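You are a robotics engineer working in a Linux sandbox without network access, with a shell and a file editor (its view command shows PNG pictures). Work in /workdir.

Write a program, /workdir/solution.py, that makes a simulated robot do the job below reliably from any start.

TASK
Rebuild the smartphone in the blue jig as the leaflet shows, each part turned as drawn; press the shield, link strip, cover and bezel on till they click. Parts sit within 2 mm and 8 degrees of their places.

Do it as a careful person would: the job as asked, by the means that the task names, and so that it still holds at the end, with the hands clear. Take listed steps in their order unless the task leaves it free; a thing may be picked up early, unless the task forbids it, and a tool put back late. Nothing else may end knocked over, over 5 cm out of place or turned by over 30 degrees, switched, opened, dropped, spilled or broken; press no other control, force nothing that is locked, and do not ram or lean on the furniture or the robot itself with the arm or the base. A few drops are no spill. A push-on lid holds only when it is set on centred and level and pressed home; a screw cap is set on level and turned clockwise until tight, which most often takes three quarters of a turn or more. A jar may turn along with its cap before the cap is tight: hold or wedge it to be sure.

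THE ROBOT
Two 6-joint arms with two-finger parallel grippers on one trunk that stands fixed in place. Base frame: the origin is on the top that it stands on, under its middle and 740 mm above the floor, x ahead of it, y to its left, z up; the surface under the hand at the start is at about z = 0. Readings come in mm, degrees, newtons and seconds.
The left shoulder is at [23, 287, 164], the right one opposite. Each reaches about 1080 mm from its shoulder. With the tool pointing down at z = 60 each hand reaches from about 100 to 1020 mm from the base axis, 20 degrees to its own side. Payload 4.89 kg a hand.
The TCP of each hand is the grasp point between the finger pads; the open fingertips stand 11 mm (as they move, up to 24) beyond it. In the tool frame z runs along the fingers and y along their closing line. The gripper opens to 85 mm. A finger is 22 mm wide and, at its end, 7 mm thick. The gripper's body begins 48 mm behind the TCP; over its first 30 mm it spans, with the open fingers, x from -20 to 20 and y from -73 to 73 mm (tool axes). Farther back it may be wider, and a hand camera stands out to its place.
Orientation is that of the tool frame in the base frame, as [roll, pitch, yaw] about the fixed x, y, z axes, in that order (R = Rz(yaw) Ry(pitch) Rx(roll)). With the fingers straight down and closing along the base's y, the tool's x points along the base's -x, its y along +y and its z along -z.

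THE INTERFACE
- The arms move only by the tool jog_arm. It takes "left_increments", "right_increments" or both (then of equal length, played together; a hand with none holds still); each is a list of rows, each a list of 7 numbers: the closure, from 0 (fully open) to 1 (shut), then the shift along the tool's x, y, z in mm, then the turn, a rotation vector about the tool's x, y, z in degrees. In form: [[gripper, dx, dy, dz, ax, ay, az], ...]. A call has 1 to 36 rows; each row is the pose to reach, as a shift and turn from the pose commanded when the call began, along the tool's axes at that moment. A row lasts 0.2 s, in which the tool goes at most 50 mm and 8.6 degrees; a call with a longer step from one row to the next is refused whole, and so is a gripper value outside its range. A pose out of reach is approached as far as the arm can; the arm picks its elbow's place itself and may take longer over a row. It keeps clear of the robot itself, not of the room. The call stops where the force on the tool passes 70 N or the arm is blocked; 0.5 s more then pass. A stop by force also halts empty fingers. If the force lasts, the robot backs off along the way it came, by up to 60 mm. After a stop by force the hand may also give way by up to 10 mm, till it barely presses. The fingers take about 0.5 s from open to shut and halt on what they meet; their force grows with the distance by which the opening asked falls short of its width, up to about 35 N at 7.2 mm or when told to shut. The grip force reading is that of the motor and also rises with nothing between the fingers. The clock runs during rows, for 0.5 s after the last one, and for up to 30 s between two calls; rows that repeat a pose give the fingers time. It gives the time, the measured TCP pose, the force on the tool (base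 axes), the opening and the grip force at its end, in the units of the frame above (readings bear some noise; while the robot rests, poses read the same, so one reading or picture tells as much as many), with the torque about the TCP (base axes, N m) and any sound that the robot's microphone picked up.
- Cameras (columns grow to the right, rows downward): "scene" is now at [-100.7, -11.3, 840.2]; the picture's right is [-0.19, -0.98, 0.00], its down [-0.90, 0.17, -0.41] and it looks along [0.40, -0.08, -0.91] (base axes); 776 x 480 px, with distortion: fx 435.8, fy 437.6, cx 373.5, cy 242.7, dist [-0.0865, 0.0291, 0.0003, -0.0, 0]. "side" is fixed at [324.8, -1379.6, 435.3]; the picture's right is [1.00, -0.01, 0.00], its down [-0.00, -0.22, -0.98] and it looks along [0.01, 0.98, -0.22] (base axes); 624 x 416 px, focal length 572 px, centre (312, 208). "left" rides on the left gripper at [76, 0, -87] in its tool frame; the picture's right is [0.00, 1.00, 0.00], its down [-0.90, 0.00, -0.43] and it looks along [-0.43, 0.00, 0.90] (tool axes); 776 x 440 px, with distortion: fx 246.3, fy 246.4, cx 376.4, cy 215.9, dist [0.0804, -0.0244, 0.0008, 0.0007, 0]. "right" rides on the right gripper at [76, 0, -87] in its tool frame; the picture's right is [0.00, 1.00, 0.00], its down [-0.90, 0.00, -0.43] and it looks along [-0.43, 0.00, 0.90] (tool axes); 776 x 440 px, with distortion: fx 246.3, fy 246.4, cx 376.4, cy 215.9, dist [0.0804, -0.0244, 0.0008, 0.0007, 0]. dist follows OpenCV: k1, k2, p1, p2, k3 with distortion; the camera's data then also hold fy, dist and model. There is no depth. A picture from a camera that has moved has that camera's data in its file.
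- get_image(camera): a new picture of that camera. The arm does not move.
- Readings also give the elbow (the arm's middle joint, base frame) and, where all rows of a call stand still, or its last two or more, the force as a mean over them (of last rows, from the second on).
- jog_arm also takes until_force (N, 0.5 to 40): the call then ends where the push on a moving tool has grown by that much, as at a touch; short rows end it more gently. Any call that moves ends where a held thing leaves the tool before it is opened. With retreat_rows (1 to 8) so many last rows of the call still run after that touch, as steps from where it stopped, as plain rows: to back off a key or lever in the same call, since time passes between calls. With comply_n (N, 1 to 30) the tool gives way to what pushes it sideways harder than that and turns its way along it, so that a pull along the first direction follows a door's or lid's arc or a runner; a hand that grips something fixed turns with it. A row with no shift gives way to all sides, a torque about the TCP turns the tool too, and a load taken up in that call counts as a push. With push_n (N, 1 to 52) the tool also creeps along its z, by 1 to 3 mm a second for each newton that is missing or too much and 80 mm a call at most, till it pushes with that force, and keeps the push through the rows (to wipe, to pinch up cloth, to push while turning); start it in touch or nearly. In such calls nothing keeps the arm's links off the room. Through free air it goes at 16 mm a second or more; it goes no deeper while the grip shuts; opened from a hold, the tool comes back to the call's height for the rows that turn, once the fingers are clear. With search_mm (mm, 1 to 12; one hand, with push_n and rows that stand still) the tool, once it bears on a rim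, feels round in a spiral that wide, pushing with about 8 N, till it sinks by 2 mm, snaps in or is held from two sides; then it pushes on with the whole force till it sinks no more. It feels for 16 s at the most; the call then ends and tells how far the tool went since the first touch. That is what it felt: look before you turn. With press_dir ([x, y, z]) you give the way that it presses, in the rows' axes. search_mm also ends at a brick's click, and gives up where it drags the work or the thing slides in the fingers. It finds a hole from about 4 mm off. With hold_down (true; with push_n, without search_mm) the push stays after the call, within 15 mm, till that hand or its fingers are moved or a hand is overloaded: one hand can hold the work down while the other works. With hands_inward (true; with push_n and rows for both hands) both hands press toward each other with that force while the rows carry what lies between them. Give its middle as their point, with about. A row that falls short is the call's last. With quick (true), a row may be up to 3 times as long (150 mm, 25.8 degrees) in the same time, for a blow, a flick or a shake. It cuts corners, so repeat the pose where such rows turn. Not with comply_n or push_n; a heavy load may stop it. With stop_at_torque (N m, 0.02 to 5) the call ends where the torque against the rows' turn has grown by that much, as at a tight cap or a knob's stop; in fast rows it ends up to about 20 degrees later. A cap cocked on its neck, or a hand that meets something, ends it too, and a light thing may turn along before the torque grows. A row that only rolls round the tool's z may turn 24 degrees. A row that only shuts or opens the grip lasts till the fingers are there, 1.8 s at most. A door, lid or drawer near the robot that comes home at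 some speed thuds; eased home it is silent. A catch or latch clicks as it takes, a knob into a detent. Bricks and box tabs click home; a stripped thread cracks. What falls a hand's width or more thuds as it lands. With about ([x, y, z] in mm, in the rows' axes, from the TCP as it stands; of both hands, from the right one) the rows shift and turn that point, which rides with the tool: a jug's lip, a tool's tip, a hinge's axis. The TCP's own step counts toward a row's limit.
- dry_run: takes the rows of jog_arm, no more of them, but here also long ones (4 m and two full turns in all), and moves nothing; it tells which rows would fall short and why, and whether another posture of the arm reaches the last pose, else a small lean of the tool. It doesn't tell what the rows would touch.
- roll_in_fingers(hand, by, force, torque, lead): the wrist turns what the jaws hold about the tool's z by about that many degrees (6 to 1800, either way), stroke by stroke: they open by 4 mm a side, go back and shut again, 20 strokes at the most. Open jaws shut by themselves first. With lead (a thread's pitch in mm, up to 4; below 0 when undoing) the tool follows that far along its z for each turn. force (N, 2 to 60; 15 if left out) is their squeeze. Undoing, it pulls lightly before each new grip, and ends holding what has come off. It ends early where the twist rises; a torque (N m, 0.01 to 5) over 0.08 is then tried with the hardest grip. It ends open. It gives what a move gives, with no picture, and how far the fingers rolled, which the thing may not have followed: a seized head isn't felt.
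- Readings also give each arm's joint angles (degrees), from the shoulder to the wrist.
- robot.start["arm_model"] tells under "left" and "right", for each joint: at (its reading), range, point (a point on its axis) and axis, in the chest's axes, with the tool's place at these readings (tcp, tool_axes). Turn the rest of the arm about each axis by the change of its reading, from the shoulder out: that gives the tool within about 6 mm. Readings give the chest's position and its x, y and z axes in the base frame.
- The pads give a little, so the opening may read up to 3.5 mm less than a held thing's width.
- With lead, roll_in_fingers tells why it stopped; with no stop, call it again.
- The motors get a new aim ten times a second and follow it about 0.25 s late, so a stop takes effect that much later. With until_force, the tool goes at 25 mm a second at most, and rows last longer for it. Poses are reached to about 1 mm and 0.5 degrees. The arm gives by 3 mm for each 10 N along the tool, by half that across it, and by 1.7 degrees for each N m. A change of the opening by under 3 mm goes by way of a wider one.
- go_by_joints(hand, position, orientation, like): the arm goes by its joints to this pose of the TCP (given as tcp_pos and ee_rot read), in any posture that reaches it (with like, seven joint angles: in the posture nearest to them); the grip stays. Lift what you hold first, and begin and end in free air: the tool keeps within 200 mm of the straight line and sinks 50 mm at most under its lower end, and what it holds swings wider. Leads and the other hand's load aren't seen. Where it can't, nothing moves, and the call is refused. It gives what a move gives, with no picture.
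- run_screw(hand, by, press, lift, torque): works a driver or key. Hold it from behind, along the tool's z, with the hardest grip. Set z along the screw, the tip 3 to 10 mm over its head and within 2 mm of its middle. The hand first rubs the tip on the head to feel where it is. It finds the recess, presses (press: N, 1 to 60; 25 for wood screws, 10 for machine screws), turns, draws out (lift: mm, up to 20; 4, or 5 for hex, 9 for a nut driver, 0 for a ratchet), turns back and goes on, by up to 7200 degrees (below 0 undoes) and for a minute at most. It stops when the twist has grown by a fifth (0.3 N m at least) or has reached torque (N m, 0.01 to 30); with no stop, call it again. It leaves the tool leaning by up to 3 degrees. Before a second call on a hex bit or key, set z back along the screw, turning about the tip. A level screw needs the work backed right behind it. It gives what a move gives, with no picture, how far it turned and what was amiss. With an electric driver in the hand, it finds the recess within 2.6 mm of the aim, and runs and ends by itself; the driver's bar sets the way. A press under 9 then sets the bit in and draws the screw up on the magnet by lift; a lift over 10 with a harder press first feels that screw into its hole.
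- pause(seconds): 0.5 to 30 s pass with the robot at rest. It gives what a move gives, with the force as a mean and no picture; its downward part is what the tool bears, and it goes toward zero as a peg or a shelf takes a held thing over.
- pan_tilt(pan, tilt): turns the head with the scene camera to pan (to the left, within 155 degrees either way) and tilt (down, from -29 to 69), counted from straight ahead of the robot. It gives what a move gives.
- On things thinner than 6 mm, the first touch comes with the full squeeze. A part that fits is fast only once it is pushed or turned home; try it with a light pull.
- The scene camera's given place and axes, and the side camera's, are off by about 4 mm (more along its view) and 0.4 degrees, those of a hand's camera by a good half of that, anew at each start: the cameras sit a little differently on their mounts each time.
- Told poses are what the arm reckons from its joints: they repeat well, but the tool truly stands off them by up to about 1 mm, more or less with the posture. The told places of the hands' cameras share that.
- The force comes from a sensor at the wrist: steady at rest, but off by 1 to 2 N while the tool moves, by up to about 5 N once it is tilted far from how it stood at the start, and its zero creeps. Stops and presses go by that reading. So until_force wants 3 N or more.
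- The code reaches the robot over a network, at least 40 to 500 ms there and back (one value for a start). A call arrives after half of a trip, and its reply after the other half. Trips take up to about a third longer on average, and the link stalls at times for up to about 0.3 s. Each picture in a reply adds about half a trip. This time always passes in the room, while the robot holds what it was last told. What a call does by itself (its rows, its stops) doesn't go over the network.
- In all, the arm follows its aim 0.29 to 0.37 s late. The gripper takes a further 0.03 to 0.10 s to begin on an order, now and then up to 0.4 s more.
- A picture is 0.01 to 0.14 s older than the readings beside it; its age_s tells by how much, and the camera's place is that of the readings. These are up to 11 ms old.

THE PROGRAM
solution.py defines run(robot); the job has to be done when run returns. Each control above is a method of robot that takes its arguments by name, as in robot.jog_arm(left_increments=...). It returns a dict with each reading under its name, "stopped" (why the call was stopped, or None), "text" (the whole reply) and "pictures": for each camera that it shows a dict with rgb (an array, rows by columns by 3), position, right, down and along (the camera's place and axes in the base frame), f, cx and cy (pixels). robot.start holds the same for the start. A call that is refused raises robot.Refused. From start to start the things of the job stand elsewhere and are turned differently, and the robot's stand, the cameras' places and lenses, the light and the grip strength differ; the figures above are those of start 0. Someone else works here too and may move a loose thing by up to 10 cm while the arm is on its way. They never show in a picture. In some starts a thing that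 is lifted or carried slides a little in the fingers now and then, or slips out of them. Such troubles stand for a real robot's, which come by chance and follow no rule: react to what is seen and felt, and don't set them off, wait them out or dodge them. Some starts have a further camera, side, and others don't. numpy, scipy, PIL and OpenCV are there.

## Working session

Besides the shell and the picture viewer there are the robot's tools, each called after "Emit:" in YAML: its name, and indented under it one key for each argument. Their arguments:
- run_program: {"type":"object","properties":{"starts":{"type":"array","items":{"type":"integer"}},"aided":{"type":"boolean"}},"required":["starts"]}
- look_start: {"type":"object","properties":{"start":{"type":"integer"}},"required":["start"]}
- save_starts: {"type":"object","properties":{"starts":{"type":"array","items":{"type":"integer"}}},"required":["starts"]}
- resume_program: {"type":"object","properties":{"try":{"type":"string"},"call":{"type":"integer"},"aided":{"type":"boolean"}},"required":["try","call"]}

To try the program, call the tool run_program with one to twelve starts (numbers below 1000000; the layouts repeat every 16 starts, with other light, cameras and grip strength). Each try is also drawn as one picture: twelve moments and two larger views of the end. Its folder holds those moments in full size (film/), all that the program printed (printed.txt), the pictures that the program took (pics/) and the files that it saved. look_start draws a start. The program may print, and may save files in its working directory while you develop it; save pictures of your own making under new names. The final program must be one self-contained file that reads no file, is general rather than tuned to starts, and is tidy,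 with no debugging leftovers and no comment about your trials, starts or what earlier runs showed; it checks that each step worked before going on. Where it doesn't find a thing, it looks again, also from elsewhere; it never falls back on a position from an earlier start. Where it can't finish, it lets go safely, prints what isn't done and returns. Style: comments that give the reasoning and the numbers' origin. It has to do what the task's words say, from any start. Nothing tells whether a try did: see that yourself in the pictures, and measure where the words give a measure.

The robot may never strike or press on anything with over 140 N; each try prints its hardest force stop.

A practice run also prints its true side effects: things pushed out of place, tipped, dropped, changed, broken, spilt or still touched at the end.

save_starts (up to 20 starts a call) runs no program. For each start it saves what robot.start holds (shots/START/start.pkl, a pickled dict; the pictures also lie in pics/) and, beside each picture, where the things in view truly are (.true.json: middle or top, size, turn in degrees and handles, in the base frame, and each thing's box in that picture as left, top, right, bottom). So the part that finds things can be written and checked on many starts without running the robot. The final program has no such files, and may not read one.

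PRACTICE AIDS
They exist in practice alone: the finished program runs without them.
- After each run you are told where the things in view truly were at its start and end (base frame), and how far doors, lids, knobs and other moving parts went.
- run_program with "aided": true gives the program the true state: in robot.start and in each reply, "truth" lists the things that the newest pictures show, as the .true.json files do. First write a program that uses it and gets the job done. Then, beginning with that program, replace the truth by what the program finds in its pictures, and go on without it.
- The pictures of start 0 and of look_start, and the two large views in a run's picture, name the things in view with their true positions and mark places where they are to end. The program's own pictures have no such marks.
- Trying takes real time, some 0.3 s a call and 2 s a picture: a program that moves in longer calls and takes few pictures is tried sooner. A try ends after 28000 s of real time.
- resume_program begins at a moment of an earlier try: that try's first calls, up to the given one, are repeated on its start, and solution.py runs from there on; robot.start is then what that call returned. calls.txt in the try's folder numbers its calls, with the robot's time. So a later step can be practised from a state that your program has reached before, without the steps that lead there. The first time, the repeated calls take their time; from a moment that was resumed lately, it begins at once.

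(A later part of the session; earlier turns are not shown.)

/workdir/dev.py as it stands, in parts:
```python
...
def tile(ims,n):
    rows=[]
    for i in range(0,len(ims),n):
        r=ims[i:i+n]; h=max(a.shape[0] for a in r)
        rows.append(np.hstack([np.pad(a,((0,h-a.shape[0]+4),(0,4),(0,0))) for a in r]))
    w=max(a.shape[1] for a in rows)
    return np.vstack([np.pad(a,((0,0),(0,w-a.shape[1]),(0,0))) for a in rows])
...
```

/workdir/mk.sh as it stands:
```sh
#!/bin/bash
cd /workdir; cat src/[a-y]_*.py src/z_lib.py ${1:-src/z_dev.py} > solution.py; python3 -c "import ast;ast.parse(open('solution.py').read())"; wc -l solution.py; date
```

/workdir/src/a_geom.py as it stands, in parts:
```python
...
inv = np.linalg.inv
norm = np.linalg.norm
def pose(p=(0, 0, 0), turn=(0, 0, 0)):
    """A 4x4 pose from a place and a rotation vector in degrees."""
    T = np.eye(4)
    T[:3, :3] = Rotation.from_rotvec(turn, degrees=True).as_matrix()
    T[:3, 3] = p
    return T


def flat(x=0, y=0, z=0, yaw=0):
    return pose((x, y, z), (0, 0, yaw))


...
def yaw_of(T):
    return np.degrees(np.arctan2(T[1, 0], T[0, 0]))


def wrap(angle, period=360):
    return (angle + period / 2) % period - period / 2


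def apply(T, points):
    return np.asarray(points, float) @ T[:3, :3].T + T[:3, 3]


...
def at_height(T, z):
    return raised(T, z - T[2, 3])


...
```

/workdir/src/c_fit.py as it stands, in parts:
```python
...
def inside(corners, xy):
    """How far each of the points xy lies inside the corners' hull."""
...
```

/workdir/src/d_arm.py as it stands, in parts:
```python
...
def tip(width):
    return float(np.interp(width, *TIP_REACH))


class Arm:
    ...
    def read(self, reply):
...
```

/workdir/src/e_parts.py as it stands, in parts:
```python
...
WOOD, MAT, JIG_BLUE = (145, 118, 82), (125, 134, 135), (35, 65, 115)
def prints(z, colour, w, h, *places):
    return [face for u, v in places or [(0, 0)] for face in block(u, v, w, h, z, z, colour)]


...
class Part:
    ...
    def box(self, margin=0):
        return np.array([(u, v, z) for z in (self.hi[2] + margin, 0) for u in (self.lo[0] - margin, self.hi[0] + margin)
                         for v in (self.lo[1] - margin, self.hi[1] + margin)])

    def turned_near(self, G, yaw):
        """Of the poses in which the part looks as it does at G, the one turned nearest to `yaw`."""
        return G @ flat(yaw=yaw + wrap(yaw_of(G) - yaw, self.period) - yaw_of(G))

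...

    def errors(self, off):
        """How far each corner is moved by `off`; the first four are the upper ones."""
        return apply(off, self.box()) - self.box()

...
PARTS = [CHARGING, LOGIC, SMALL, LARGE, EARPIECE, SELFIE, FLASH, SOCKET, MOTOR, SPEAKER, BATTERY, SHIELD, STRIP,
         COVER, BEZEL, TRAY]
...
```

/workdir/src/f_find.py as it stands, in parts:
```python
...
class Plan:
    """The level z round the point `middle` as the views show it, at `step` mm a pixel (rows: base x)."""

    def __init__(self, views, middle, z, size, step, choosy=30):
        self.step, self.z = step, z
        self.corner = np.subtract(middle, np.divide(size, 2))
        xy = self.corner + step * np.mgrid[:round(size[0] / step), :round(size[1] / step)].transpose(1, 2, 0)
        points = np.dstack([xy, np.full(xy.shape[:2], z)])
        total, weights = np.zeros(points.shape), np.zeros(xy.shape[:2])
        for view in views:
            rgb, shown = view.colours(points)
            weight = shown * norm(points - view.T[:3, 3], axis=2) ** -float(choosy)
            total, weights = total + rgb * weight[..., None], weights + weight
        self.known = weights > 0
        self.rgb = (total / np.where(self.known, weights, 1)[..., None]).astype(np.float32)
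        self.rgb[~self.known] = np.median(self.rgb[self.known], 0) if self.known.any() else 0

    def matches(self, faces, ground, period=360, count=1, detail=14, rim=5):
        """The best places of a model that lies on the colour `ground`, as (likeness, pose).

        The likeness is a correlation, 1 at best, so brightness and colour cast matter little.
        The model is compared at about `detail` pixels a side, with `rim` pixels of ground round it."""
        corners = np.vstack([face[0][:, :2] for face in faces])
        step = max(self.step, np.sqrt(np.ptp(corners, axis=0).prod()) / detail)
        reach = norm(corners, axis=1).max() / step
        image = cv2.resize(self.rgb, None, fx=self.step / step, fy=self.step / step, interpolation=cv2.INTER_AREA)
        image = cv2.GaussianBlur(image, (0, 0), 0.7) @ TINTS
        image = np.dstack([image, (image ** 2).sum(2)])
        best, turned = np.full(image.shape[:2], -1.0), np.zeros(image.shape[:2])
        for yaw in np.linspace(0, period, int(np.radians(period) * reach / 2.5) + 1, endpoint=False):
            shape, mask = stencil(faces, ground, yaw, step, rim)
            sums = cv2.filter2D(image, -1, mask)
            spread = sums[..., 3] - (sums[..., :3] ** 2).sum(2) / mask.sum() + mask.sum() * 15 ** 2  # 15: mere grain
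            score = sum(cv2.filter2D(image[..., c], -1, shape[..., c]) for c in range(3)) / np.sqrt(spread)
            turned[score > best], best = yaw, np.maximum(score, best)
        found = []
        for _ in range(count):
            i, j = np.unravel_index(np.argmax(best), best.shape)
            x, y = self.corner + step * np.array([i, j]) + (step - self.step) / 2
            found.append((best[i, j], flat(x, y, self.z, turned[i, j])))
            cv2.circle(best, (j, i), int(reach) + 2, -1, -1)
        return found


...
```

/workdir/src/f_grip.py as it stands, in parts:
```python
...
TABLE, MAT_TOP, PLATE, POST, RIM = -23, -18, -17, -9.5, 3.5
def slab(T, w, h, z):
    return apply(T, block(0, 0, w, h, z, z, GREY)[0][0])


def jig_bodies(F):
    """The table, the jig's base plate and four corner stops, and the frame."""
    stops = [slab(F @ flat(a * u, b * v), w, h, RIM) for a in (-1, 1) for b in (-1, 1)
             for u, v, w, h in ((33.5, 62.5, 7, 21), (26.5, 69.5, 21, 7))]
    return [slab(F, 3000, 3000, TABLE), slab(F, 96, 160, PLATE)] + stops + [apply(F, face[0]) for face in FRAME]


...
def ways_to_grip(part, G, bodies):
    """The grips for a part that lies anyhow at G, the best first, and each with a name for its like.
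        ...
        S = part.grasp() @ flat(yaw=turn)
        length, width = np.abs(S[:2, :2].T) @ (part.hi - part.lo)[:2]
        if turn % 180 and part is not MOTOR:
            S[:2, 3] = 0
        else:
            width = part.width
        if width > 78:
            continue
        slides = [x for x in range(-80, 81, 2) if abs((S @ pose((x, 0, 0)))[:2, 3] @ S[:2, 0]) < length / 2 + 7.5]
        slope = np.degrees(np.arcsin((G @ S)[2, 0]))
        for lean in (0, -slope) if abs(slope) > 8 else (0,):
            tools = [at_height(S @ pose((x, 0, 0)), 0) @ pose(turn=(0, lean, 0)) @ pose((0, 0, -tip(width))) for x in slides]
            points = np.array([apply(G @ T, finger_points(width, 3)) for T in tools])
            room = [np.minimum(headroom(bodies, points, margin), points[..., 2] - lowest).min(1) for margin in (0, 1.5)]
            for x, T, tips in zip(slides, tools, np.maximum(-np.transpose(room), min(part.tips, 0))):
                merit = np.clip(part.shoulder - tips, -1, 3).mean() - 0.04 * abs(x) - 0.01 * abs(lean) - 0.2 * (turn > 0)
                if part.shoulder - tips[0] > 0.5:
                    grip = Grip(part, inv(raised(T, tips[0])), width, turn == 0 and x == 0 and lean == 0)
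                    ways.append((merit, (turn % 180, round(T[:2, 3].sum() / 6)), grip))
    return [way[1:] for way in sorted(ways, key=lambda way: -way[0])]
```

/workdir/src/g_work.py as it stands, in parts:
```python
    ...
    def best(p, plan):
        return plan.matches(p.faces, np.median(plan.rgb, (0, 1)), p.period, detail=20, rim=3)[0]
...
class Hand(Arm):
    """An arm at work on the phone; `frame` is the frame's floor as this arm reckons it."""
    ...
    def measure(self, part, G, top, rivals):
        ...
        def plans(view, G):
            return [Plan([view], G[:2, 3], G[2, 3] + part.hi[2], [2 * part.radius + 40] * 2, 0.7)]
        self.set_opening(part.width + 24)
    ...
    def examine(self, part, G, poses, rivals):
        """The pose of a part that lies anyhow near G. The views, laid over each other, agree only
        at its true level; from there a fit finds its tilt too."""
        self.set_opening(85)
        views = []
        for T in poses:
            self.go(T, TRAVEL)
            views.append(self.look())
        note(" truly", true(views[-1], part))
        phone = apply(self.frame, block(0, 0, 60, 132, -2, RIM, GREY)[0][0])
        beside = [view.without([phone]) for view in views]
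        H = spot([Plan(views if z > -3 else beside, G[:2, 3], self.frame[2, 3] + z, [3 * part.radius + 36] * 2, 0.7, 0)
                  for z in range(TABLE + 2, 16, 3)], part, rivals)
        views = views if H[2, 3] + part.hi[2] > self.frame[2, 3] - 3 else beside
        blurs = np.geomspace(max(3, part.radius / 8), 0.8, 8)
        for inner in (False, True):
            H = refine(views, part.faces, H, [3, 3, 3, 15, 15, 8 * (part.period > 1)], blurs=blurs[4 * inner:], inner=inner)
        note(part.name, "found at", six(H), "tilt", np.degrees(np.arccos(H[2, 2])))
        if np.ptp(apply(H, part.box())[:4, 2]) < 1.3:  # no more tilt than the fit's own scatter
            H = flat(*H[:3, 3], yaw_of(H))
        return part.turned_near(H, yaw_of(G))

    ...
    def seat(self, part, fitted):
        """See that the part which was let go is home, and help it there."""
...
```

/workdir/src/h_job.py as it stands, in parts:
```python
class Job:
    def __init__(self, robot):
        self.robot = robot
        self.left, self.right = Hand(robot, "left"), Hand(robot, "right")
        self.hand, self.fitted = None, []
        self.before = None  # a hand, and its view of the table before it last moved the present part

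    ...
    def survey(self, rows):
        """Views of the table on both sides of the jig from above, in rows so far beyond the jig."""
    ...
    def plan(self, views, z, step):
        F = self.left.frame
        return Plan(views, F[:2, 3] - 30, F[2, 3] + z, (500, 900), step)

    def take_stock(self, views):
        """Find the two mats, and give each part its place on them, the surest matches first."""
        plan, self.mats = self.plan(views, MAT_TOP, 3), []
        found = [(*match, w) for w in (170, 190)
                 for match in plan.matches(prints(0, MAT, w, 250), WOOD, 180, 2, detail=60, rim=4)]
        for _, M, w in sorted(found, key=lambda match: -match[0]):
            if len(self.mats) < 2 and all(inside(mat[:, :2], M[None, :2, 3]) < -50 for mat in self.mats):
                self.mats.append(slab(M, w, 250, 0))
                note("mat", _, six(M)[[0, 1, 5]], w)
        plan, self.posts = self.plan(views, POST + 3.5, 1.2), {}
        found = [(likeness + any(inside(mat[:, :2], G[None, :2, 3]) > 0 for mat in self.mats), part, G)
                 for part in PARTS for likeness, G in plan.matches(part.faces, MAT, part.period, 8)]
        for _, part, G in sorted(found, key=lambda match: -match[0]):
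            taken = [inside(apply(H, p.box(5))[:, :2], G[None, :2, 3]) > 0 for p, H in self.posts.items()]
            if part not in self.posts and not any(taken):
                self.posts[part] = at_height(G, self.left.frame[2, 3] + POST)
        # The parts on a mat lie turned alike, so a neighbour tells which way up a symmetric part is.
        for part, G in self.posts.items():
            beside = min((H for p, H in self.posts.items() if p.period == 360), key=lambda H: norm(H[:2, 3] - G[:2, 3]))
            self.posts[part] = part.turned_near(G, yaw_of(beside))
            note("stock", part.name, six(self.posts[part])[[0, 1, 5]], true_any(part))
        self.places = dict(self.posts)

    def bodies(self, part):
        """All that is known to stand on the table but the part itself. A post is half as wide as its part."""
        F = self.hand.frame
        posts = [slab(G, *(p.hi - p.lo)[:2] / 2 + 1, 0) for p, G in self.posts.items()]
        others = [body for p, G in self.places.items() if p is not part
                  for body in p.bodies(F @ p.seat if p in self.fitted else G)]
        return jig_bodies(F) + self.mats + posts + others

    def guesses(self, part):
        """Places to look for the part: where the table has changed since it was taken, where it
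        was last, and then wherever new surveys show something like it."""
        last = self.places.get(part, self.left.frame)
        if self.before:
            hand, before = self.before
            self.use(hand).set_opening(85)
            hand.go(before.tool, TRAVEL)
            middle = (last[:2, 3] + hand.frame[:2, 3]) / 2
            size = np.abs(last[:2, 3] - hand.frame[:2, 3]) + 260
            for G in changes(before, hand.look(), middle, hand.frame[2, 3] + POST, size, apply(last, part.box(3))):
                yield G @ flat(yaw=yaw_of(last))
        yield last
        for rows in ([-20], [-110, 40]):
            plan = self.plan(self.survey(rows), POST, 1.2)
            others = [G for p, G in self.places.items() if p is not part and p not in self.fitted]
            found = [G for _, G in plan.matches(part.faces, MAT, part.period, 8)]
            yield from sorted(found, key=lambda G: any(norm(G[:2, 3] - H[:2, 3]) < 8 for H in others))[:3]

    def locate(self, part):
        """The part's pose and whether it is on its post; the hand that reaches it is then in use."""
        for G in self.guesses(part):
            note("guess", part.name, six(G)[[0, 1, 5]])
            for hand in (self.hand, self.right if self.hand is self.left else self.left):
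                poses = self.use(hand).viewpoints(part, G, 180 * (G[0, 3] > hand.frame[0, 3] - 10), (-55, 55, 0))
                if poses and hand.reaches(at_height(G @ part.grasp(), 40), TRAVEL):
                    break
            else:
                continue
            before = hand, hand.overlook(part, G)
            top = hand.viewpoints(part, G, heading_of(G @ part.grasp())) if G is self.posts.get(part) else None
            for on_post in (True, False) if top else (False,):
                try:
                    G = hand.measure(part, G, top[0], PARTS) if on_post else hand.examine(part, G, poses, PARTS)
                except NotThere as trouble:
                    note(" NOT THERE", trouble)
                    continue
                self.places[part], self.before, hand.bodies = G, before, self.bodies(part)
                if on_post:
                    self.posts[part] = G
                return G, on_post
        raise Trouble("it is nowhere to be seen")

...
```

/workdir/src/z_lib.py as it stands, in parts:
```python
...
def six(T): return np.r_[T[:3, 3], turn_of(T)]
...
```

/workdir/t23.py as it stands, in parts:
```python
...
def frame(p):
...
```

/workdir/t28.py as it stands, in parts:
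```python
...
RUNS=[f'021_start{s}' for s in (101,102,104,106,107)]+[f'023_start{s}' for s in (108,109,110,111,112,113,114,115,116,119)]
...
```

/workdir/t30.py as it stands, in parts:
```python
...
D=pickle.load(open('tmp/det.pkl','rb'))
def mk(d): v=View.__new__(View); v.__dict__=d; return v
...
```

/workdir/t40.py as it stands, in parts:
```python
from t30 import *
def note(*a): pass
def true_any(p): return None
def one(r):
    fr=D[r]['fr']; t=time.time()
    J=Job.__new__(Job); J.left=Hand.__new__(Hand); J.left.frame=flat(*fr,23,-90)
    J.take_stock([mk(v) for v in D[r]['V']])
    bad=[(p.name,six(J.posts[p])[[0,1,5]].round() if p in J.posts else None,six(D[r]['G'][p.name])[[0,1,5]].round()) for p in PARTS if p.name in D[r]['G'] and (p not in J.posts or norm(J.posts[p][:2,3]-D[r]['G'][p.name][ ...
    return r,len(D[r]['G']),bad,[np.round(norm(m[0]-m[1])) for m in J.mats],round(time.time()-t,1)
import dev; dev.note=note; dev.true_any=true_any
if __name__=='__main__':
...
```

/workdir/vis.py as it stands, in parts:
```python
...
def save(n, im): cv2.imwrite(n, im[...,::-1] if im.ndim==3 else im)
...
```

```bash
cd /workdir && python3 - <<'E'
p='src/h_job.py'; s=open(p).read()
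a=s.index("        plan, self.posts = self.plan(views, POST + 3.5"); b=s.index("        # The parts on a mat lie")
s=s[:a]+'''        plan, self.posts = self.plan(views, POST + 3, 1.2), {}
        plan.keep_only(self.mats)
        self.likely = {part: plan.matches(part.faces, MAT, part.period, 6, rim=4) for part in PARTS}
        for _, G, part in sorted(((*match, p) for p in PARTS for match in self.likely[p]), key=lambda match: -match[0]):
            if part not in self.posts and not any(p.covers(H, G) for p, H in self.posts.items()):
                self.posts[part] = at_height(G, self.left.frame[2, 3] + POST)
'''+s[b:]
open(p,'w').write(s)
p='src/e_parts.py'; s=open(p).read()
s=s.replace('''    def errors(self''','''    def covers(self, G, H):
        """Whether the part at G lies over or right beside the place H."""
        return inside(apply(G, self.box(5))[:, :2], H[None, :2, 3])[0] > 0

    def errors(self''')
open(p,'w').write(s)
p='src/f_find.py'; s=open(p).read()
s=s.replace('''    def matches(self''','''    def keep_only(self, bodies):
        """Paint over all that lies outside the bodies, and 3 mm of their rims."""
        xy = self.corner + self.step * np.argwhere(np.ones_like(self.known))
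        kept = np.any([inside(body[:, :2], xy) > 3 for body in bodies], 0).reshape(self.known.shape)
        self.rgb[~kept] = np.median(self.rgb[kept], 0)

    def matches(self''')
open(p,'w').write(s)
E
sed -i 's/return r,len(D\[r\]\[.G.\]),bad,/rank={p.name:[norm(H[:2,3]-D[r]["G"][p.name][:2,3])<10 for _,H in J.likely[p]] for p in PARTS}; rank={n:(v.index(True) if any(v) else 9) for n,v in rank.items() if not v[0]}\n    return r,rank,bad,/' t40.py; python3 t40.py
```

```text
('021_start101', {'charging board': 1, 'earpiece': 1, 'SIM tray': 9}, [('charging board', array([ 174., -255.,  -42.]), array([ 170., -259.,  -71.])), ('large camera', array([390., 171.,  90.]), array([389., 172., -84.])), ('earpiece', array([211., 100., -90.]), array([393.,  60., -87.])), ('SIM tray', array([420., 189.,  83.]), array([211., 101., -89.]))], [np.float64(190.0), np.float64(170.0)], 18.4)
('021_start102', {'camera bezel': 9, 'SIM tray': 4}, [('charging board', None, array([ 200., -247., -106.])), ('small camera', array([355., 167., -90.]), array([355., 160., -90.])), ('camera bezel', array([ 209., -244., -165.]), array([273., 161., -90.]))], [np.float64(170.0), np.float64(190.0)], 17.8)
('021_start104', {'charging board': 2, 'SIM tray': 9}, [('charging board', array([192., 111.,  11.]), array([  62., -240.,  -67.])), ('SIM tray', None, array([186., 106., -66.]))], [np.float64(170.0), np.float64(190.0)], 17.9)
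('021_start106', {'charging board': 1}, [], [np.float64(170.0), np.float64(190.0)], 17.8)
('021_start107', {'charging board': 1, 'camera bezel': 1}, [], [np.float64(170.0), np.float64(190.0)], 17.6)
('023_start108', {'earpiece': 2, 'SIM tray': 1}, [], [np.float64(170.0), np.float64(190.0)], 18.8)
('023_start109', {'link strip': 9}, [('small camera', array([265., 168., -72.]), array([260., 166., -82.])), ('link strip', array([ 147., -199.,    0.]), array([ 268., -153.,  -91.]))], [np.float64(170.0), np.float64(170.0)], 17.7)
('023_start110', {'charging board': 2}, [], [np.float64(170.0), np.float64(190.0)], 18.6)
('023_start111', {}, [], [np.float64(170.0), np.float64(190.0)], 18.2)
('023_start112', {'camera bezel': 1}, [('camera bezel', array([154., 126., -75.]), array([148., 126., -60.]))], [np.float64(170.0), np.float64(190.0)], 18.8)
('023_start113', {'charging board': 2}, [('charging board', array([ 196., -194.,  -85.]), array([ 190., -195., -112.]))], [np.float64(170.0), np.float64(190.0)], 18.3)
('023_start114', {'camera bezel': 1}, [], [np.float64(170.0), np.float64(190.0)], 18.4)
('023_start115', {}, [], [np.float64(170.0), np.float64(190.0)], 18.6)
('023_start116', {'camera bezel': 1}, [('small camera', array([209., 223., -90.]), array([201., 223., -87.]))], [np.float64(170.0), np.float64(190.0)], 17.2)
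('023_start119', {}, [], [np.float64(170.0), np.float64(190.0)], 18.3)
```

```bash
cd /workdir && cat > t44.py <<'E'
from t30 import *
ims=[]
for r in (RUNS[0],RUNS[1],RUNS[2],RUNS[6]):
    fr=D[r]['fr']
    P=Plan([mk(v) for v in D[r]['V']],fr-30,17,(440,760),1.1); ims.append(P.rgb.astype(np.uint8)[::-1,::-1])
save('tmp/a.png',tile(ims,2))
E
python3 t44.py
```

```text
(no output)
```

View /workdir/tmp/a.png

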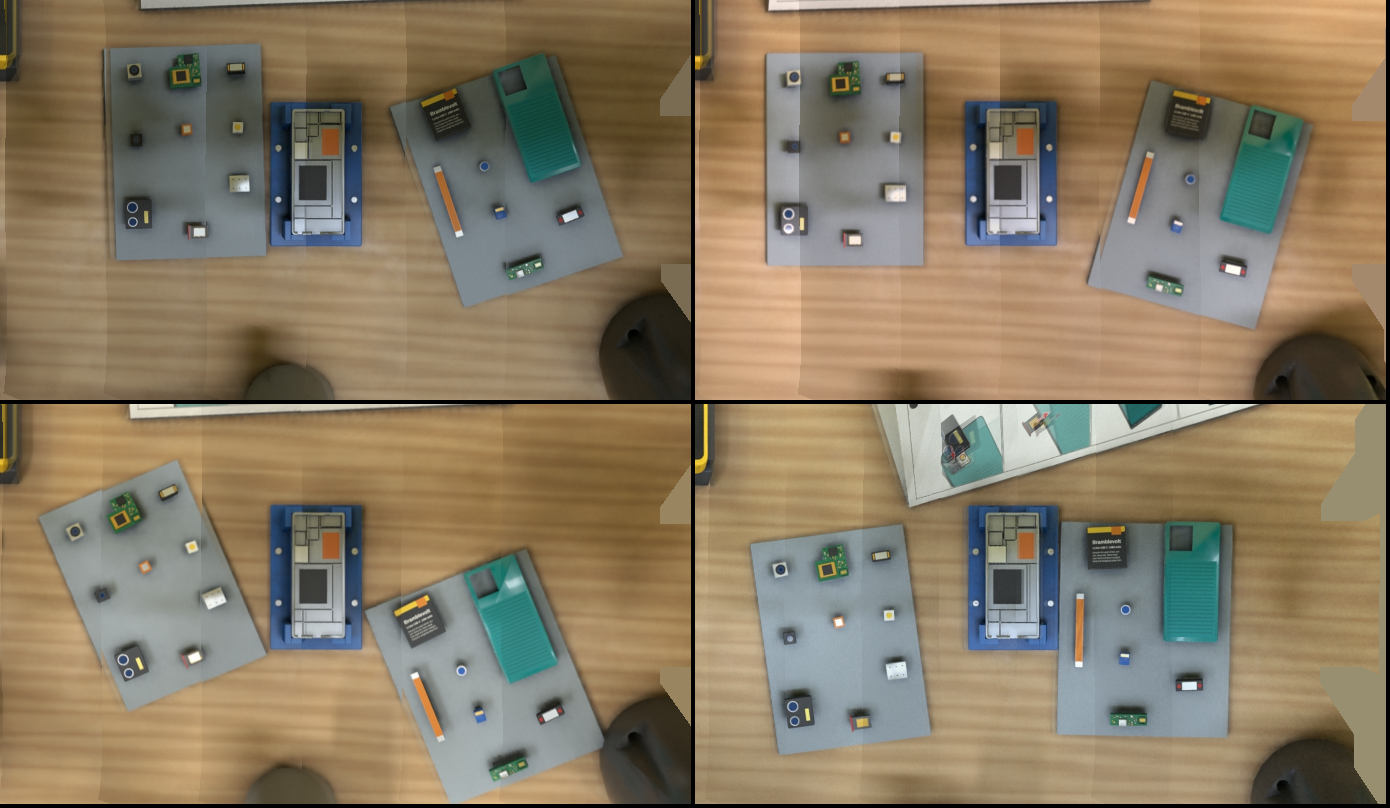

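```bash
cd /workdir && cat > t41.py <<'E'
from t30 import *
def one(a):
    r,choosy,rim,z=a
    fr=D[r]['fr']; t=time.time()
    P=Plan([mk(v) for v in D[r]['V']],(fr[0]-40,fr[1]-40),z,(400,660),1.2,choosy); out={}
    for p in PARTS:
        m=[(l,H) for l,H in P.matches(p.faces,MAT,p.period,10,rim=rim)]
        out[p.name]=[(l,six(H)[[0,1,5]]) for l,H in m]
    return out,time.time()-t
if __name__=='__main__':
  RES={}
  for cfg in ((8,5,17),(3,5,17),(3,3,17)):
    R=Pool(2).map(one,[(r,*cfg) for r in RUNS]); RES[cfg]=R; print(cfg,'time',np.mean([r[1] for r in R]))
    for p in PARTS:
        L=[]
        for r,(o,_) in zip(RUNS,R):
            G=D[r]['G']; 
            def who(x):
                d={n:norm(g[:2,3]-x[:2]) for n,g in G.items()}; n=min(d,key=d.get); return n if d[n]<12 else None
            tr=[l for l,x in o[p.name] if who(x)==p.name]; fa=[(l,who(x)) for l,x in o[p.name] if who(x)!=p.name]
            L.append((tr[0] if tr else 0, *(fa[0] if fa else (0,''))))
        w=min(L,key=lambda l:l[0]-l[1])
        print(f'  {p.name:17s} true {min(l[0] for l in L):.2f} {np.median([l[0] for l in L]):.2f} false {np.median([l[1] for l in L]):.2f} wrong {sum(l[1]>l[0] for l in L)} worst {w[0]:.2f} {w[1]:.2f} {w[2]}')
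  pickle.dump(RES,open('tmp/res41.pkl','wb'))
E
timeout 570 python3 t41.py
```

```text
(8, 5, 17) time 10.534875186284383
  charging board    true 0.48 0.53 false 0.50 wrong 2 worst 0.48 0.50 loudspeaker
  logic board       true 0.72 0.86 false 0.62 wrong 0 worst 0.73 0.59 None
  small camera      true 0.59 0.85 false 0.65 wrong 1 worst 0.59 0.67 None
  large camera      true 0.53 0.77 false 0.43 wrong 0 worst 0.53 0.45 logic board
  earpiece          true 0.62 0.78 false 0.64 wrong 1 worst 0.62 0.64 SIM tray
  selfie camera     true 0.74 0.81 false 0.54 wrong 0 worst 0.74 0.54 SIM tray
  flash             true 0.74 0.88 false 0.64 wrong 0 worst 0.74 0.65 SIM tray
  headphone socket  true 0.64 0.72 false 0.61 wrong 0 worst 0.66 0.60 vibration motor
  vibration motor   true 0.68 0.82 false 0.61 wrong 0 worst 0.68 0.61 headphone socket
  loudspeaker       true 0.68 0.75 false 0.61 wrong 0 worst 0.68 0.66 SIM tray
  battery           true 0.64 0.69 false 0.60 wrong 0 worst 0.67 0.67 None
  steel shield      true 0.79 0.84 false 0.64 wrong 0 worst 0.80 0.63 None
  link strip        true 0.88 0.90 false 0.45 wrong 0 worst 0.90 0.58 None
  back cover        true 0.67 0.70 false 0.64 wrong 1 worst 0.70 0.70 None
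  camera bezel      true 0.46 0.72 false 0.73 wrong 10 worst 0.46 0.72 None
  SIM tray          true 0.00 0.73 false 0.68 wrong 7 worst 0.00 0.71 selfie camera
(3, 5, 17) time 11.403072595596313
  charging board    true 0.48 0.53 false 0.49 wrong 1 worst 0.48 0.49 loudspeaker
  logic board       true 0.72 0.85 false 0.62 wrong 0 worst 0.72 0.58 None
  small camera      true 0.62 0.84 false 0.64 wrong 1 worst 0.62 0.67 None
  large camera      true 0.54 0.77 false 0.41 wrong 0 worst 0.54 0.45 logic board
  earpiece          true 0.61 0.77 false 0.63 wrong 1 worst 0.61 0.63 loudspeaker
  selfie camera     true 0.72 0.79 false 0.53 wrong 0 worst 0.72 0.54 SIM tray
  flash             true 0.74 0.88 false 0.63 wrong 0 worst 0.74 0.65 SIM tray
  headphone socket  true 0.64 0.73 false 0.61 wrong 0 worst 0.68 0.60 vibration motor
  vibration motor   true 0.68 0.82 false 0.60 wrong 0 worst 0.68 0.61 headphone socket
  loudspeaker       true 0.67 0.74 false 0.62 wrong 0 worst 0.67 0.65 earpiece
  battery           true 0.65 0.68 false 0.60 wrong 1 worst 0.66 0.67 None
  steel shield      true 0.80 0.84 false 0.65 wrong 0 worst 0.83 0.67 None
  link strip        true 0.88 0.91 false 0.45 wrong 0 worst 0.91 0.58 None
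  back cover        true 0.68 0.71 false 0.64 wrong 0 worst 0.71 0.70 None
  camera bezel      true 0.47 0.70 false 0.72 wrong 11 worst 0.47 0.71 None
  SIM tray          true 0.50 0.72 false 0.69 wrong 7 worst 0.50 0.72 selfie camera
(3, 3, 17) time 9.911101373036702
  charging board    true 0.47 0.53 false 0.50 wrong 6 worst 0.47 0.51 camera bezel
  logic board       true 0.70 0.83 false 0.59 wrong 0 worst 0.70 0.60 None
  small camera      true 0.59 0.79 false 0.64 wrong 1 worst 0.59 0.67 None
  large camera      true 0.59 0.83 false 0.49 wrong 0 worst 0.59 0.53 logic board
  earpiece          true 0.66 0.80 false 0.69 wrong 1 worst 0.66 0.71 SIM tray
  selfie camera     true 0.75 0.81 false 0.57 wrong 0 worst 0.75 0.58 SIM tray
  flash             true 0.78 0.90 false 0.70 wrong 0 worst 0.78 0.73 SIM tray
  headphone socket  true 0.70 0.79 false 0.64 wrong 0 worst 0.72 0.66 None
  vibration motor   true 0.77 0.85 false 0.67 wrong 0 worst 0.77 0.67 camera bezel
  loudspeaker       true 0.75 0.81 false 0.63 wrong 0 worst 0.75 0.70 SIM tray
  battery           true 0.66 0.71 false 0.61 wrong 0 worst 0.70 0.65 None
  steel shield      true 0.79 0.86 false 0.74 wrong 0 worst 0.83 0.75 None
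  link strip        true 0.87 0.91 false 0.52 wrong 0 worst 0.91 0.58 None
  back cover        true 0.69 0.73 false 0.61 wrong 0 worst 0.69 0.62 None
  camera bezel      true 0.00 0.59 false 0.69 wrong 15 worst 0.00 0.69 None
  SIM tray          true 0.00 0.72 false 0.70 wrong 7 worst 0.00 0.71 selfie camera
```

```bash
cd /workdir && python3 - <<'E'
p='src/f_find.py'; s=open(p).read()
a=s.index("    def keep_only"); b=s.index("    def matches(self")
s=s[:a]+s[b:]
s=s.replace(", choosy=30):","):").replace("** -float(choosy)","** -3")
s=s.replace("count=1, detail=14, rim=5):","count=1, detail=14, rim=5, within=()):")
s=s.replace('''        found = []
        for _ in range(count):
            i, j = np.unravel_index(np.argmax(best), best.shape)
            x, y = self.corner + step * np.array([i, j]) + (step - self.step) / 2
            found.append((best[i, j], flat(x, y, self.z, turned[i, j])))
''','''        xy = self.corner + step * np.indices(best.shape).transpose(1, 2, 0) + (step - self.step) / 2
        if within:
            best[np.all([inside(body[:, :2], xy.reshape(-1, 2)) < 0 for body in within], 0).reshape(best.shape)] = -1
        found = []
        for _ in range(count):
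            i, j = np.unravel_index(np.argmax(best), best.shape)
            found.append((best[i, j], flat(*xy[i, j], self.z, turned[i, j])))
''')
open(p,'w').write(s)
p='src/g_work.py'; s=open(p).read()
s=s.replace("* 2, 0.7, 0)","* 2, 0.7)")
open(p,'w').write(s)
p='src/h_job.py'; s=open(p).read()
a=s.index("    def take_stock"); b=s.index("    def bodies(")
s=s[:a]+'''    def take_stock(self, views):
        """Find the two mats, and share out the places on them among the parts, the surest matches first."""
        plan, F, mats = self.plan(views, MAT_TOP, 3), self.left.frame, []
        found = [(*match, w) for w in (170, 190)
                 for match in plan.matches(prints(0, MAT, w, 250), WOOD, 180, 2, detail=60, rim=4)]
        for _, M, w in sorted(found, key=lambda match: -match[0]):
            if len(mats) < 2 and all(norm(M[:2, 3] - N[:2, 3]) > 140 for N in mats):
                mats.append(M)
                self.mats.append(slab(M, w, 250, 0))
                note("mat", _, six(M)[[0, 1, 5]], w)
        plan, found = self.plan(views, POST + 3.5, 1.2), []
        for part in PARTS:
            for likeness, G in plan.matches(part.faces, MAT, part.period, 6, within=self.mats):
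                # The parts lie square on their mat, which tells which way up a symmetric one is.
                M = min(mats, key=lambda M: norm(M[:2, 3] - G[:2, 3]))
                G = part.turned_near(at_height(G, F[2, 3] + POST), yaw_of(F) + wrap(yaw_of(M) - yaw_of(F), 180))
                found.append((likeness, part, G))
        self.sightings = [match[1:] for match in sorted(found, key=lambda match: -match[0])]
        for part, G in self.sightings:
            if part not in self.places and not any(p.covers(H, G) for p, H in self.places.items()):
                self.places[part] = G
                note("stock", part.name, six(G)[[0, 1, 5]], true_any(part))
        self.posts = dict(self.places)

'''+s[b:]
s=s.replace('''        self.hand, self.fitted = None, []
''','''        self.hand, self.fitted, self.mats = None, [], []
        self.sightings = []  # (part, pose) for all that looked like a part in the first survey
        self.places, self.posts = {}, {}  # each part's last known pose, and its pose on its post
''')
open(p,'w').write(s)
E
cat > t40.py <<'E'
from t30 import *
def note(*a): pass
def true_any(p): return None
def one(r):
    fr=D[r]['fr']; t=time.time()
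    J=Job.__new__(Job); J.left=Hand.__new__(Hand); J.left.frame=flat(*fr,23,-90); J.mats=[]; J.places={}
    J.take_stock([mk(v) for v in D[r]['V']])
    bad=[(p.name,six(J.posts[p])[[0,1,5]].round().tolist() if p in J.posts else None,six(D[r]['G'][p.name])[[0,1,5]].round().tolist()) for p in PARTS if p.name in D[r]['G'] and (p not in J.posts or norm(J.posts[p][:2,3]-D[r]['G'][p.name][:2,3])>9 or abs(wrap(yaw_of(J.posts[p])-yaw_of(D[r]['G'][p.name])))>25)]
    rank={p.name:[norm(H[:2,3]-D[r]["G"][p.name][:2,3])<12 for q,H in J.sightings if q is p] for p in PARTS}; rank={n:(v.index(True) if any(v) else 9) for n,v in rank.items() if not v[0]}
    return r,rank,bad,[round(norm(m[0]-m[1])) for m in J.mats],round(time.time()-t,1)
import dev; dev.note=note; dev.true_any=true_any
if __name__=='__main__':
    for r in Pool(2).map(one,RUNS): print(r)
E
python3 t40.py
```

```text
('021_start101', {'earpiece': 1, 'SIM tray': 4}, [], [190, 170], 17.8)
('021_start102', {'camera bezel': 4, 'SIM tray': 9}, [('camera bezel', None, [273.0, 161.0, -90.0]), ('SIM tray', [268.0, 153.0, 0.0], [251.0, 96.0, -90.0])], [170, 190], 18.8)
('021_start104', {'charging board': 1, 'SIM tray': 9}, [('headphone socket', [117.0, -211.0, 120.0], [122.0, -209.0, -71.0]), ('SIM tray', None, [186.0, 106.0, -66.0])], [170, 190], 18.1)
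('021_start106', {}, [('small camera', [263.0, 204.0, -54.0], [260.0, 201.0, -86.0])], [170, 190], 18.1)
('021_start107', {'camera bezel': 9}, [('charging board', [199.0, 236.0, 0.0], [132.0, -206.0, -90.0]), ('camera bezel', [142.0, -203.0, -180.0], [196.0, 243.0, -98.0])], [170, 190], 19.6)
('023_start108', {'SIM tray': 2}, [], [170, 190], 19.2)
('023_start109', {'link strip': 9}, [('small camera', [264.0, 172.0, -126.0], [260.0, 166.0, -82.0]), ('link strip', [133.0, 115.0, 6.0], [268.0, -153.0, -91.0])], [170, 170], 19.8)
('023_start110', {'SIM tray': 1}, [], [170, 190], 19.3)
('023_start111', {'SIM tray': 3}, [], [170, 190], 19.4)
('023_start112', {'camera bezel': 1}, [], [170, 190], 19.8)
('023_start113', {'SIM tray': 3}, [], [170, 190], 19.8)
('023_start114', {'camera bezel': 1}, [('small camera', [215.0, 191.0, -54.0], [211.0, 188.0, -90.0])], [170, 190], 19.9)
('023_start115', {'camera bezel': 1}, [], [170, 190], 20.0)
('023_start116', {'camera bezel': 1}, [('small camera', [207.0, 229.0, -126.0], [201.0, 223.0, -87.0])], [170, 190], 17.6)
('023_start119', {'camera bezel': 1}, [('camera bezel', [168.0, 53.0, -120.0], [151.0, 117.0, -64.0]), ('SIM tray', [153.0, 109.0, -152.0], [159.0, 49.0, -65.0])], [170, 190], 19.6)
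```

```bash
cd /workdir && python3 - <<'E'
p='src/f_find.py'; s=open(p).read()
s=s.replace("count=1, detail=14, rim=5, within=()):","count=1, detail=14, rim=5, start=0):")
s=s.replace('''        if within:
            best[np.all([inside(body[:, :2], xy.reshape(-1, 2)) < 0 for body in within], 0).reshape(best.shape)] = -1
''','')
s=s.replace("for yaw in np.linspace(0, period,","for yaw in start + np.linspace(0, period,")
s=s.replace('''    def matches(self''','''    def grey_patch(self, body):
        """The rectangle round the grey within `body`, as its pose, width and length."""
        xy = self.corner + self.step * np.argwhere(np.ones_like(self.known))
        near = inside(body[:, :2], xy) > 0
        rgb = self.rgb.reshape(-1, 3)
        ratio = np.log((rgb + 1) / np.median(rgb[near], 0))
        grey = near & (np.ptp(ratio, axis=1) < 0.17) & (np.abs(ratio).max(1) < 0.5)
        grey = cv2.morphologyEx(grey.reshape(self.known.shape).astype(np.uint8), cv2.MORPH_OPEN, np.ones((4, 4), np.uint8))
        _, labels, stats, _ = cv2.connectedComponentsWithStats(grey)
        middle, (w, h), yaw = cv2.minAreaRect(xy[labels.ravel() == 1 + np.argmax(stats[1:, 4])].astype(np.float32))
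        return flat(*middle, self.z, yaw + 90 * (w > h)), min(w, h), max(w, h)

    def matches(self''')
open(p,'w').write(s)
p='src/h_job.py'; s=open(p).read()
a=s.index("    def take_stock"); b=s.index("        self.sightings = [match")
s=s[:a]+'''    def take_stock(self, views):
        """Find the two mats, and share out the places on them among the parts, the surest matches first."""
        table, F, found = self.plan(views, MAT_TOP, 2), self.left.frame, []
        for _, M in table.matches(prints(0, MAT, 190, 250), WOOD, 180, 2, detail=60, rim=4):
            M, w, h = table.grey_patch(slab(M, 250, 290, 0))
            note("mat", _, six(M)[[0, 1, 5]], w, h)
            self.mats.append(slab(M, w, h, 0))
            # The parts lie about square on their mat, which also tells which way up a symmetric one is.
            yaw = yaw_of(F) + wrap(yaw_of(M) - yaw_of(F), 180)
            plan = Plan(views, M[:2, 3], F[2, 3] + POST + 3.5, (320, 320), 1)
            found += [(likeness, part, flat(*G[:2, 3], F[2, 3] + POST, yaw)) for part in PARTS
                      for likeness, G in plan.matches(part.faces, MAT, 20, 6, detail=17, start=yaw - 7)
                      if inside(self.mats[-1][:, :2], G[None, :2, 3]) > 8]
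'''+s[b:]
open(p,'w').write(s)
E
sed -i 's/\[round(norm(m\[0\]-m\[1\])) for m in J.mats\]/[(round(norm(m[0]-m[1])),round(norm(m[1]-m[2]))) for m in J.mats]/' t40.py; python3 t40.py
```

```text
multiprocessing.pool.RemoteTraceback: 
"""
Traceback (most recent call last):
  File "/workdir/t40.py", line 9, in one
    rank={p.name:[norm(H[:2,3]-D[r]["G"][p.name][:2,3])<12 for q,H in J.sightings if q is p] for p in PARTS}; rank={n:(v.index(True) if any(v) else 9) for n,v in rank.items() if not v[0]}
                                                                                                                                                                                      ~^^^
IndexError: list index out of range
"""

The above exception was the direct cause of the following exception:

Traceback (most recent call last):
  File "/workdir/t40.py", line 13, in <module>
    for r in Pool(2).map(one,RUNS): print(r)
             ~~~~~~~~~~~^^^^^^^^^^
IndexError: list index out of range
```

```bash
cd /workdir && sed -i 's/if not v\[0\]}/if not (v and v[0])}/' t40.py && sed -i 's/MAT, 20, 6, detail=17/MAT, 20, 10, detail=17/' src/h_job.py && python3 t40.py
```

```text
multiprocessing.pool.RemoteTraceback: 
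"""
Traceback (most recent call last):
  File "/workdir/t40.py", line 7, in one
    J.take_stock([mk(v) for v in D[r]['V']])
    ~~~~~~~~~~~~^^^^^^^^^^^^^^^^^^^^^^^^^^^^
  File "/workdir/src/h_job.py", line 63, in take_stock
    M, w, h = table.grey_patch(slab(M, 250, 290, 0))
              ~~~~~~~~~~~~~~~~^^^^^^^^^^^^^^^^^^^^^^
  File "/workdir/src/f_find.py", line 32, in grey_patch
    middle, (w, h), yaw = cv2.minAreaRect(xy[labels.ravel() == 1 + np.argmax(stats[1:, 4])].astype(np.float32))
                                                                   ~~~~~~~~~^^^^^^^^^^^^^^
ValueError: attempt to get argmax of an empty sequence
"""

The above exception was the direct cause of the following exception:

Traceback (most recent call last):
  File "/workdir/t40.py", line 13, in <module>
    for r in Pool(2).map(one,RUNS): print(r)
             ~~~~~~~~~~~^^^^^^^^^^
ValueError: attempt to get argmax of an empty sequence
```

```bash
cd /workdir && python3 - <<'E'
p='src/f_find.py'; s=open(p).read()
s=s.replace('''        near = inside(body[:, :2], xy) > 0
        rgb = self.rgb.reshape(-1, 3)
        ratio = np.log((rgb + 1) / np.median(rgb[near], 0))
        grey = near & (''','''        depth, rgb = inside(body[:, :2], xy), self.rgb.reshape(-1, 3)
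        ratio = np.log((rgb + 1) / np.median(rgb[depth > 10], 0))
        grey = (depth > -30) & (''')
s=s.replace("round the grey within `body`","round the grey patch that `body` roughly covers")
open(p,'w').write(s)
E
sed -i 's/slab(M, 250, 290, 0)/slab(M, 190, 250, 0)/' src/h_job.py; python3 t40.py
```

```text
('021_start101', {'SIM tray': 2}, [], [(190, 248), (170, 249)], 5.5)
('021_start102', {'camera bezel': 2, 'SIM tray': 4}, [], [(168, 248), (191, 247)], 5.2)
('021_start104', {'SIM tray': 5}, [], [(170, 248), (189, 249)], 5.6)
('021_start106', {}, [], [(170, 249), (190, 249)], 5.2)
('021_start107', {'camera bezel': 3}, [], [(170, 249), (190, 249)], 5.2)
('023_start108', {'SIM tray': 2}, [], [(171, 249), (190, 249)], 5.4)
('023_start109', {}, [('small camera', [265.0, 174.0, -82.0], [260.0, 166.0, -82.0])], [(169, 249), (190, 248)], 5.4)
('023_start110', {'SIM tray': 1}, [], [(170, 248), (190, 248)], 5.1)
('023_start111', {'SIM tray': 2}, [], [(169, 248), (189, 247)], 5.2)
('023_start112', {}, [], [(169, 249), (190, 248)], 5.7)
('023_start113', {'SIM tray': 2}, [], [(170, 249), (189, 247)], 5.2)
('023_start114', {}, [], [(168, 246), (190, 249)], 5.6)
('023_start115', {'camera bezel': 1}, [], [(170, 248), (190, 248)], 5.3)
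('023_start116', {'camera bezel': 1}, [('small camera', [208.0, 230.0, -88.0], [201.0, 223.0, -87.0])], [(169, 248), (190, 248)], 4.2)
('023_start119', {}, [], [(170, 249), (190, 249)], 5.6)
```

```bash
cd /workdir && python3 - <<'E'
p='src/h_job.py'; s=open(p).read()
s=s.replace('''                yield G @ flat(yaw=yaw_of(last))
        yield last
''','''                yield G @ flat(yaw=yaw_of(last)), False
        yield last, last is self.posts.get(part)
        if not self.before:
            emptied = [(p, self.posts[p]) for p in self.fitted if p in self.posts] + [(part, last)]
            yield from [(G, True) for p, G in self.sightings
                        if p is part and not any(q.covers(H, G) for q, H in emptied)][:3]
''')
s=s.replace('''            yield from sorted(found, key=lambda G: any(norm(G[:2, 3] - H[:2, 3]) < 8 for H in others))[:3]
''','''            for G in sorted(found, key=lambda G: any(norm(G[:2, 3] - H[:2, 3]) < 8 for H in others))[:3]:
                yield G, False
''')
s=s.replace("for G in self.guesses(part):","for G, posted in self.guesses(part):")
s=s.replace("if G is self.posts.get(part) else None","if posted else None")
s=s.replace("self.plan(self.survey(rows), POST, 1.2)","self.plan(self.survey(rows), POST, 1.2)")
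open(p,'w').write(s)
E
./mk.sh; cat > t45.py <<'E'
from dev import *
import dev
F=flat(277,-30,23,-90)
B=jig_bodies(F)
for p in PARTS:
    for G in (F@flat(100,0,TABLE,30), F@flat(40+p.radius*0.7,0,PLATE,10), F@p.seat@pose((3,2,2),(10,5,20))):
        t=time.time(); W=ways_to_grip(p,G,B)
        print(p.name,len(W),round(time.time()-t,2),[(k,(six(inv(g.held))[:3]-(0,0,tip(g.width))).round(1).tolist(),g.usual,round(g.width,1)) for k,g in W[:2]])
E
python3 t45.py | cut -c1-190
```

```text
1328 solution.py
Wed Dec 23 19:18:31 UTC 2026
charging board 80 0.06 [((0, 0), [-0.0, 0.0, 0.0], True, 12.4), ((0, 0), [2.0, 0.0, 0.0], False, 12.4)]
charging board 38 0.05 [((0, 0), [-0.0, 0.0, 0.0], True, 12.4), ((0, 0), [2.0, 0.0, 0.0], False, 12.4)]
charging board 16 0.07 [((90, 3), [-0.0, 16.1, -0.5], False, np.float64(40.5)), ((90, 3), [-0.0, 16.1, -0.5], False, np.float64(40.5))]
logic board 100 0.06 [((0, 1), [4.0, 0.0, 0.0], True, 35.8), ((0, 1), [6.0, 0.0, 0.0], False, 35.8)]
logic board 36 0.07 [((0, 1), [4.0, 0.0, 0.0], True, 35.8), ((0, 1), [6.0, 0.0, 0.0], False, 35.8)]
logic board 42 0.11 [((90, 4), [-0.0, 22.3, -1.3], False, np.float64(34.3)), ((90, 4), [-0.0, 22.3, -1.3], False, np.float64(34.3))]
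small camera 54 0.04 [((0, 0), [-0.0, -0.0, 0.0], True, 13), ((0, 0), [0.0, 2.0, 0.0], False, 13)]
small camera 14 0.04 [((90, 0), [-0.0, -0.0, 0.0], False, np.float64(13.0)), ((90, 0), [-0.0, -0.0, 0.0], False, np.float64(13.0))]
small camera 49 0.06 [((0, 1), [0.0, 4.5, -0.2], np.False_, 13), ((0, 1), [0.0, 6.5, -0.4], False, 13)]
large camera 60 0.04 [((0, 0), [-0.0, -0.0, 0.0], True, 15), ((0, 0), [0.0, 2.0, 0.0], False, 15)]
large camera 18 0.04 [((90, 0), [-0.0, -0.0, 0.0], False, np.float64(14.8)), ((90, 0), [-0.0, -0.0, 0.0], False, np.float64(14.8))]
large camera 86 0.07 [((0, 1), [0.0, 6.5, 0.5], False, 15), ((0, 1), [0.0, 8.5, 0.1], False, 15)]
earpiece 60 0.04 [((0, 0), [-0.0, 0.0, 0.0], True, 10), ((0, 0), [2.0, 0.0, 0.0], False, 10)]
earpiece 20 0.04 [((0, 0), [-0.0, 0.0, 0.0], True, 10), ((0, 0), [2.0, 0.0, 0.0], False, 10)]
earpiece 52 0.07 [((0, -2), [-10.0, 0.0, 1.2], False, 10), ((0, -2), [-12.0, 0.0, 0.5], False, 10)]
selfie camera 50 0.03 [((0, 0), [3.0, 0.0, 0.0], True, 11), ((0, 1), [5.0, 0.0, 0.0], False, 11)]
selfie camera 14 0.03 [((0, 0), [3.0, 0.0, 0.0], True, 11), ((0, 1), [5.0, 0.0, 0.0], False, 11)]
selfie camera 76 0.07 [((90, 1), [-0.0, 6.5, 0.2], False, np.float64(11.0)), ((90, 1), [-0.0, 6.5, 0.2], False, np.float64(11.0))]
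flash 50 0.04 [((0, 0), [3.0, 0.0, 0.0], True, 11), ((0, 1), [5.0, 0.0, 0.0], False, 11)]
flash 14 0.04 [((0, 0), [3.0, 0.0, 0.0], True, 11), ((0, 1), [5.0, 0.0, 0.0], False, 11)]
flash 72 0.07 [((0, 0), [1.0, 0.0, 1.0], False, 11), ((90, 0), [-0.0, 2.0, 0.1], False, np.float64(11.0))]
headphone socket 52 0.04 [((0, 0), [-0.0, -0.0, 0.0], True, 11), ((0, 0), [0.0, 2.0, 0.0], False, 11)]
headphone socket 14 0.04 [((90, 0), [2.0, -0.0, 0.0], False, np.float64(12.4)), ((90, 0), [2.0, -0.0, 0.0], False, np.float64(12.4))]
headphone socket 48 0.06 [((0, 1), [0.0, 4.5, 0.1], np.False_, 11), ((0, 1), [0.0, 6.5, -0.4], False, 11)]
vibration motor 172 0.12 [((0, 0), [-0.0, -0.0, 0.0], True, 11), ((0, 0), [0.0, 2.0, 0.0], False, 11)]
vibration motor 38 0.13 [((90, 0), [2.0, -0.0, 0.0], False, 11), ((90, 0), [2.0, -0.0, 0.0], False, 11)]
vibration motor 230 0.22 [((0, 1), [0.0, 4.5, -0.4], np.False_, 11), ((0, 1), [0.0, 6.5, -0.4], False, 11)]
loudspeaker 72 0.05 [((0, 0), [-0.0, 0.0, 0.0], True, 11.7), ((0, 0), [2.0, 0.0, 0.0], False, 11.7)]
loudspeaker 30 0.06 [((0, 0), [-0.0, 0.0, 0.0], True, 11.7), ((0, 0), [2.0, 0.0, 0.0], False, 11.7)]
loudspeaker 68 0.09 [((90, 1), [-0.0, 8.3, 0.7], False, np.float64(29.7)), ((90, 1), [-0.0, 8.3, 0.7], False, np.float64(29.7))]
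battery 120 0.08 [((0, 0), [-0.0, -0.0, 0.0], True, 43), ((0, 0), [0.0, 2.0, 0.0], False, 43)]
battery 44 0.08 [((90, 0), [-0.0, -0.0, 0.0], False, np.float64(46.4)), ((90, 0), [-0.0, -0.0, 0.0], False, np.float64(46.4))]
battery 84 0.14 [((0, 2), [0.0, 10.1, 0.5], False, 43), ((0, 1), [0.0, 8.1, 0.9], False, 43)]
steel shield 72 0.05 [((0, 0), [-0.0, -0.0, 0.0], True, 22), ((0, 0), [0.0, 2.0, 0.0], False, 22)]
steel shield 24 0.05 [((90, 0), [-0.0, -0.0, 0.0], False, np.float64(18.0)), ((90, 0), [-0.0, -0.0, 0.0], False, np.float64(18.0))]
steel shield 76 0.1 [((0, 1), [0.0, 4.4, -1.1], np.False_, 22), ((0, 1), [0.0, 6.4, -1.1], False, 22)]
link strip 98 0.06 [((0, 0), [-0.0, -0.0, 0.0], True, 8), ((0, 0), [0.0, 2.0, 0.0], False, 8)]
link strip 98 0.06 [((0, 0), [-0.0, -0.0, 0.0], True, 8), ((0, 0), [0.0, 2.0, 0.0], False, 8)]
link strip 128 0.15 [((0, 1), [0.0, 4.5, -1.7], np.False_, 8), ((0, 1), [0.0, 6.5, -2.1], False, 8)]
back cover 96 0.1 [((0, 0), [-0.0, -0.0, 0.0], True, 60), ((0, 0), [0.0, 2.0, 0.0], False, 60)]
back cover 122 0.1 [((0, 0), [-0.0, -0.0, 0.0], True, 60), ((0, 0), [0.0, 2.0, 0.0], False, 60)]
back cover 232 0.22 [((0, 0), [-0.0, -0.0, 0.0], True, 60), ((0, 0), [0.0, 2.0, 0.0], False, 60)]
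camera bezel 92 0.07 [((0, 0), [-0.0, -0.0, 0.0], True, 30), ((0, 0), [0.0, 2.0, 0.0], False, 30)]
camera bezel 32 0.07 [((90, 0), [-0.0, -0.0, 0.0], False, np.float64(32.4)), ((90, 0), [-0.0, -0.0, 0.0], False, np.float64(32.4))]
camera bezel 138 0.12 [((0, 0), [-0.0, -0.0, 0.0], True, 30), ((0, 0), [0.0, 2.0, 0.0], False, 30)]
SIM tray 66 0.05 [((0, -2), [-13.0, 0.0, 0.0], True, 16.4), ((0, -2), [-11.0, 0.0, 0.0], False, 16.4)]
SIM tray 22 0.05 [((0, -1), [-3.0, 0.0, 0.0], False, 16.4), ((0, 0), [-1.0, 0.0, 0.0], False, 16.4)]
SIM tray 24 0.08 [((90, 3), [-0.0, 18.4, -1.4], False, np.float64(21.7)), ((90, 3), [-0.0, 18.4, -1.4], False, np.float64(21.7))]
```

```bash
cd /workdir && sed -i 's|length / 2 + 7.5\]|length / 2 + 5]|; s/- 0.04 \* abs(x)/- 0.06 * abs(x)/' src/f_grip.py && ./mk.sh
```

```text
1328 solution.py
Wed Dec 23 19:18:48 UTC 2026
```

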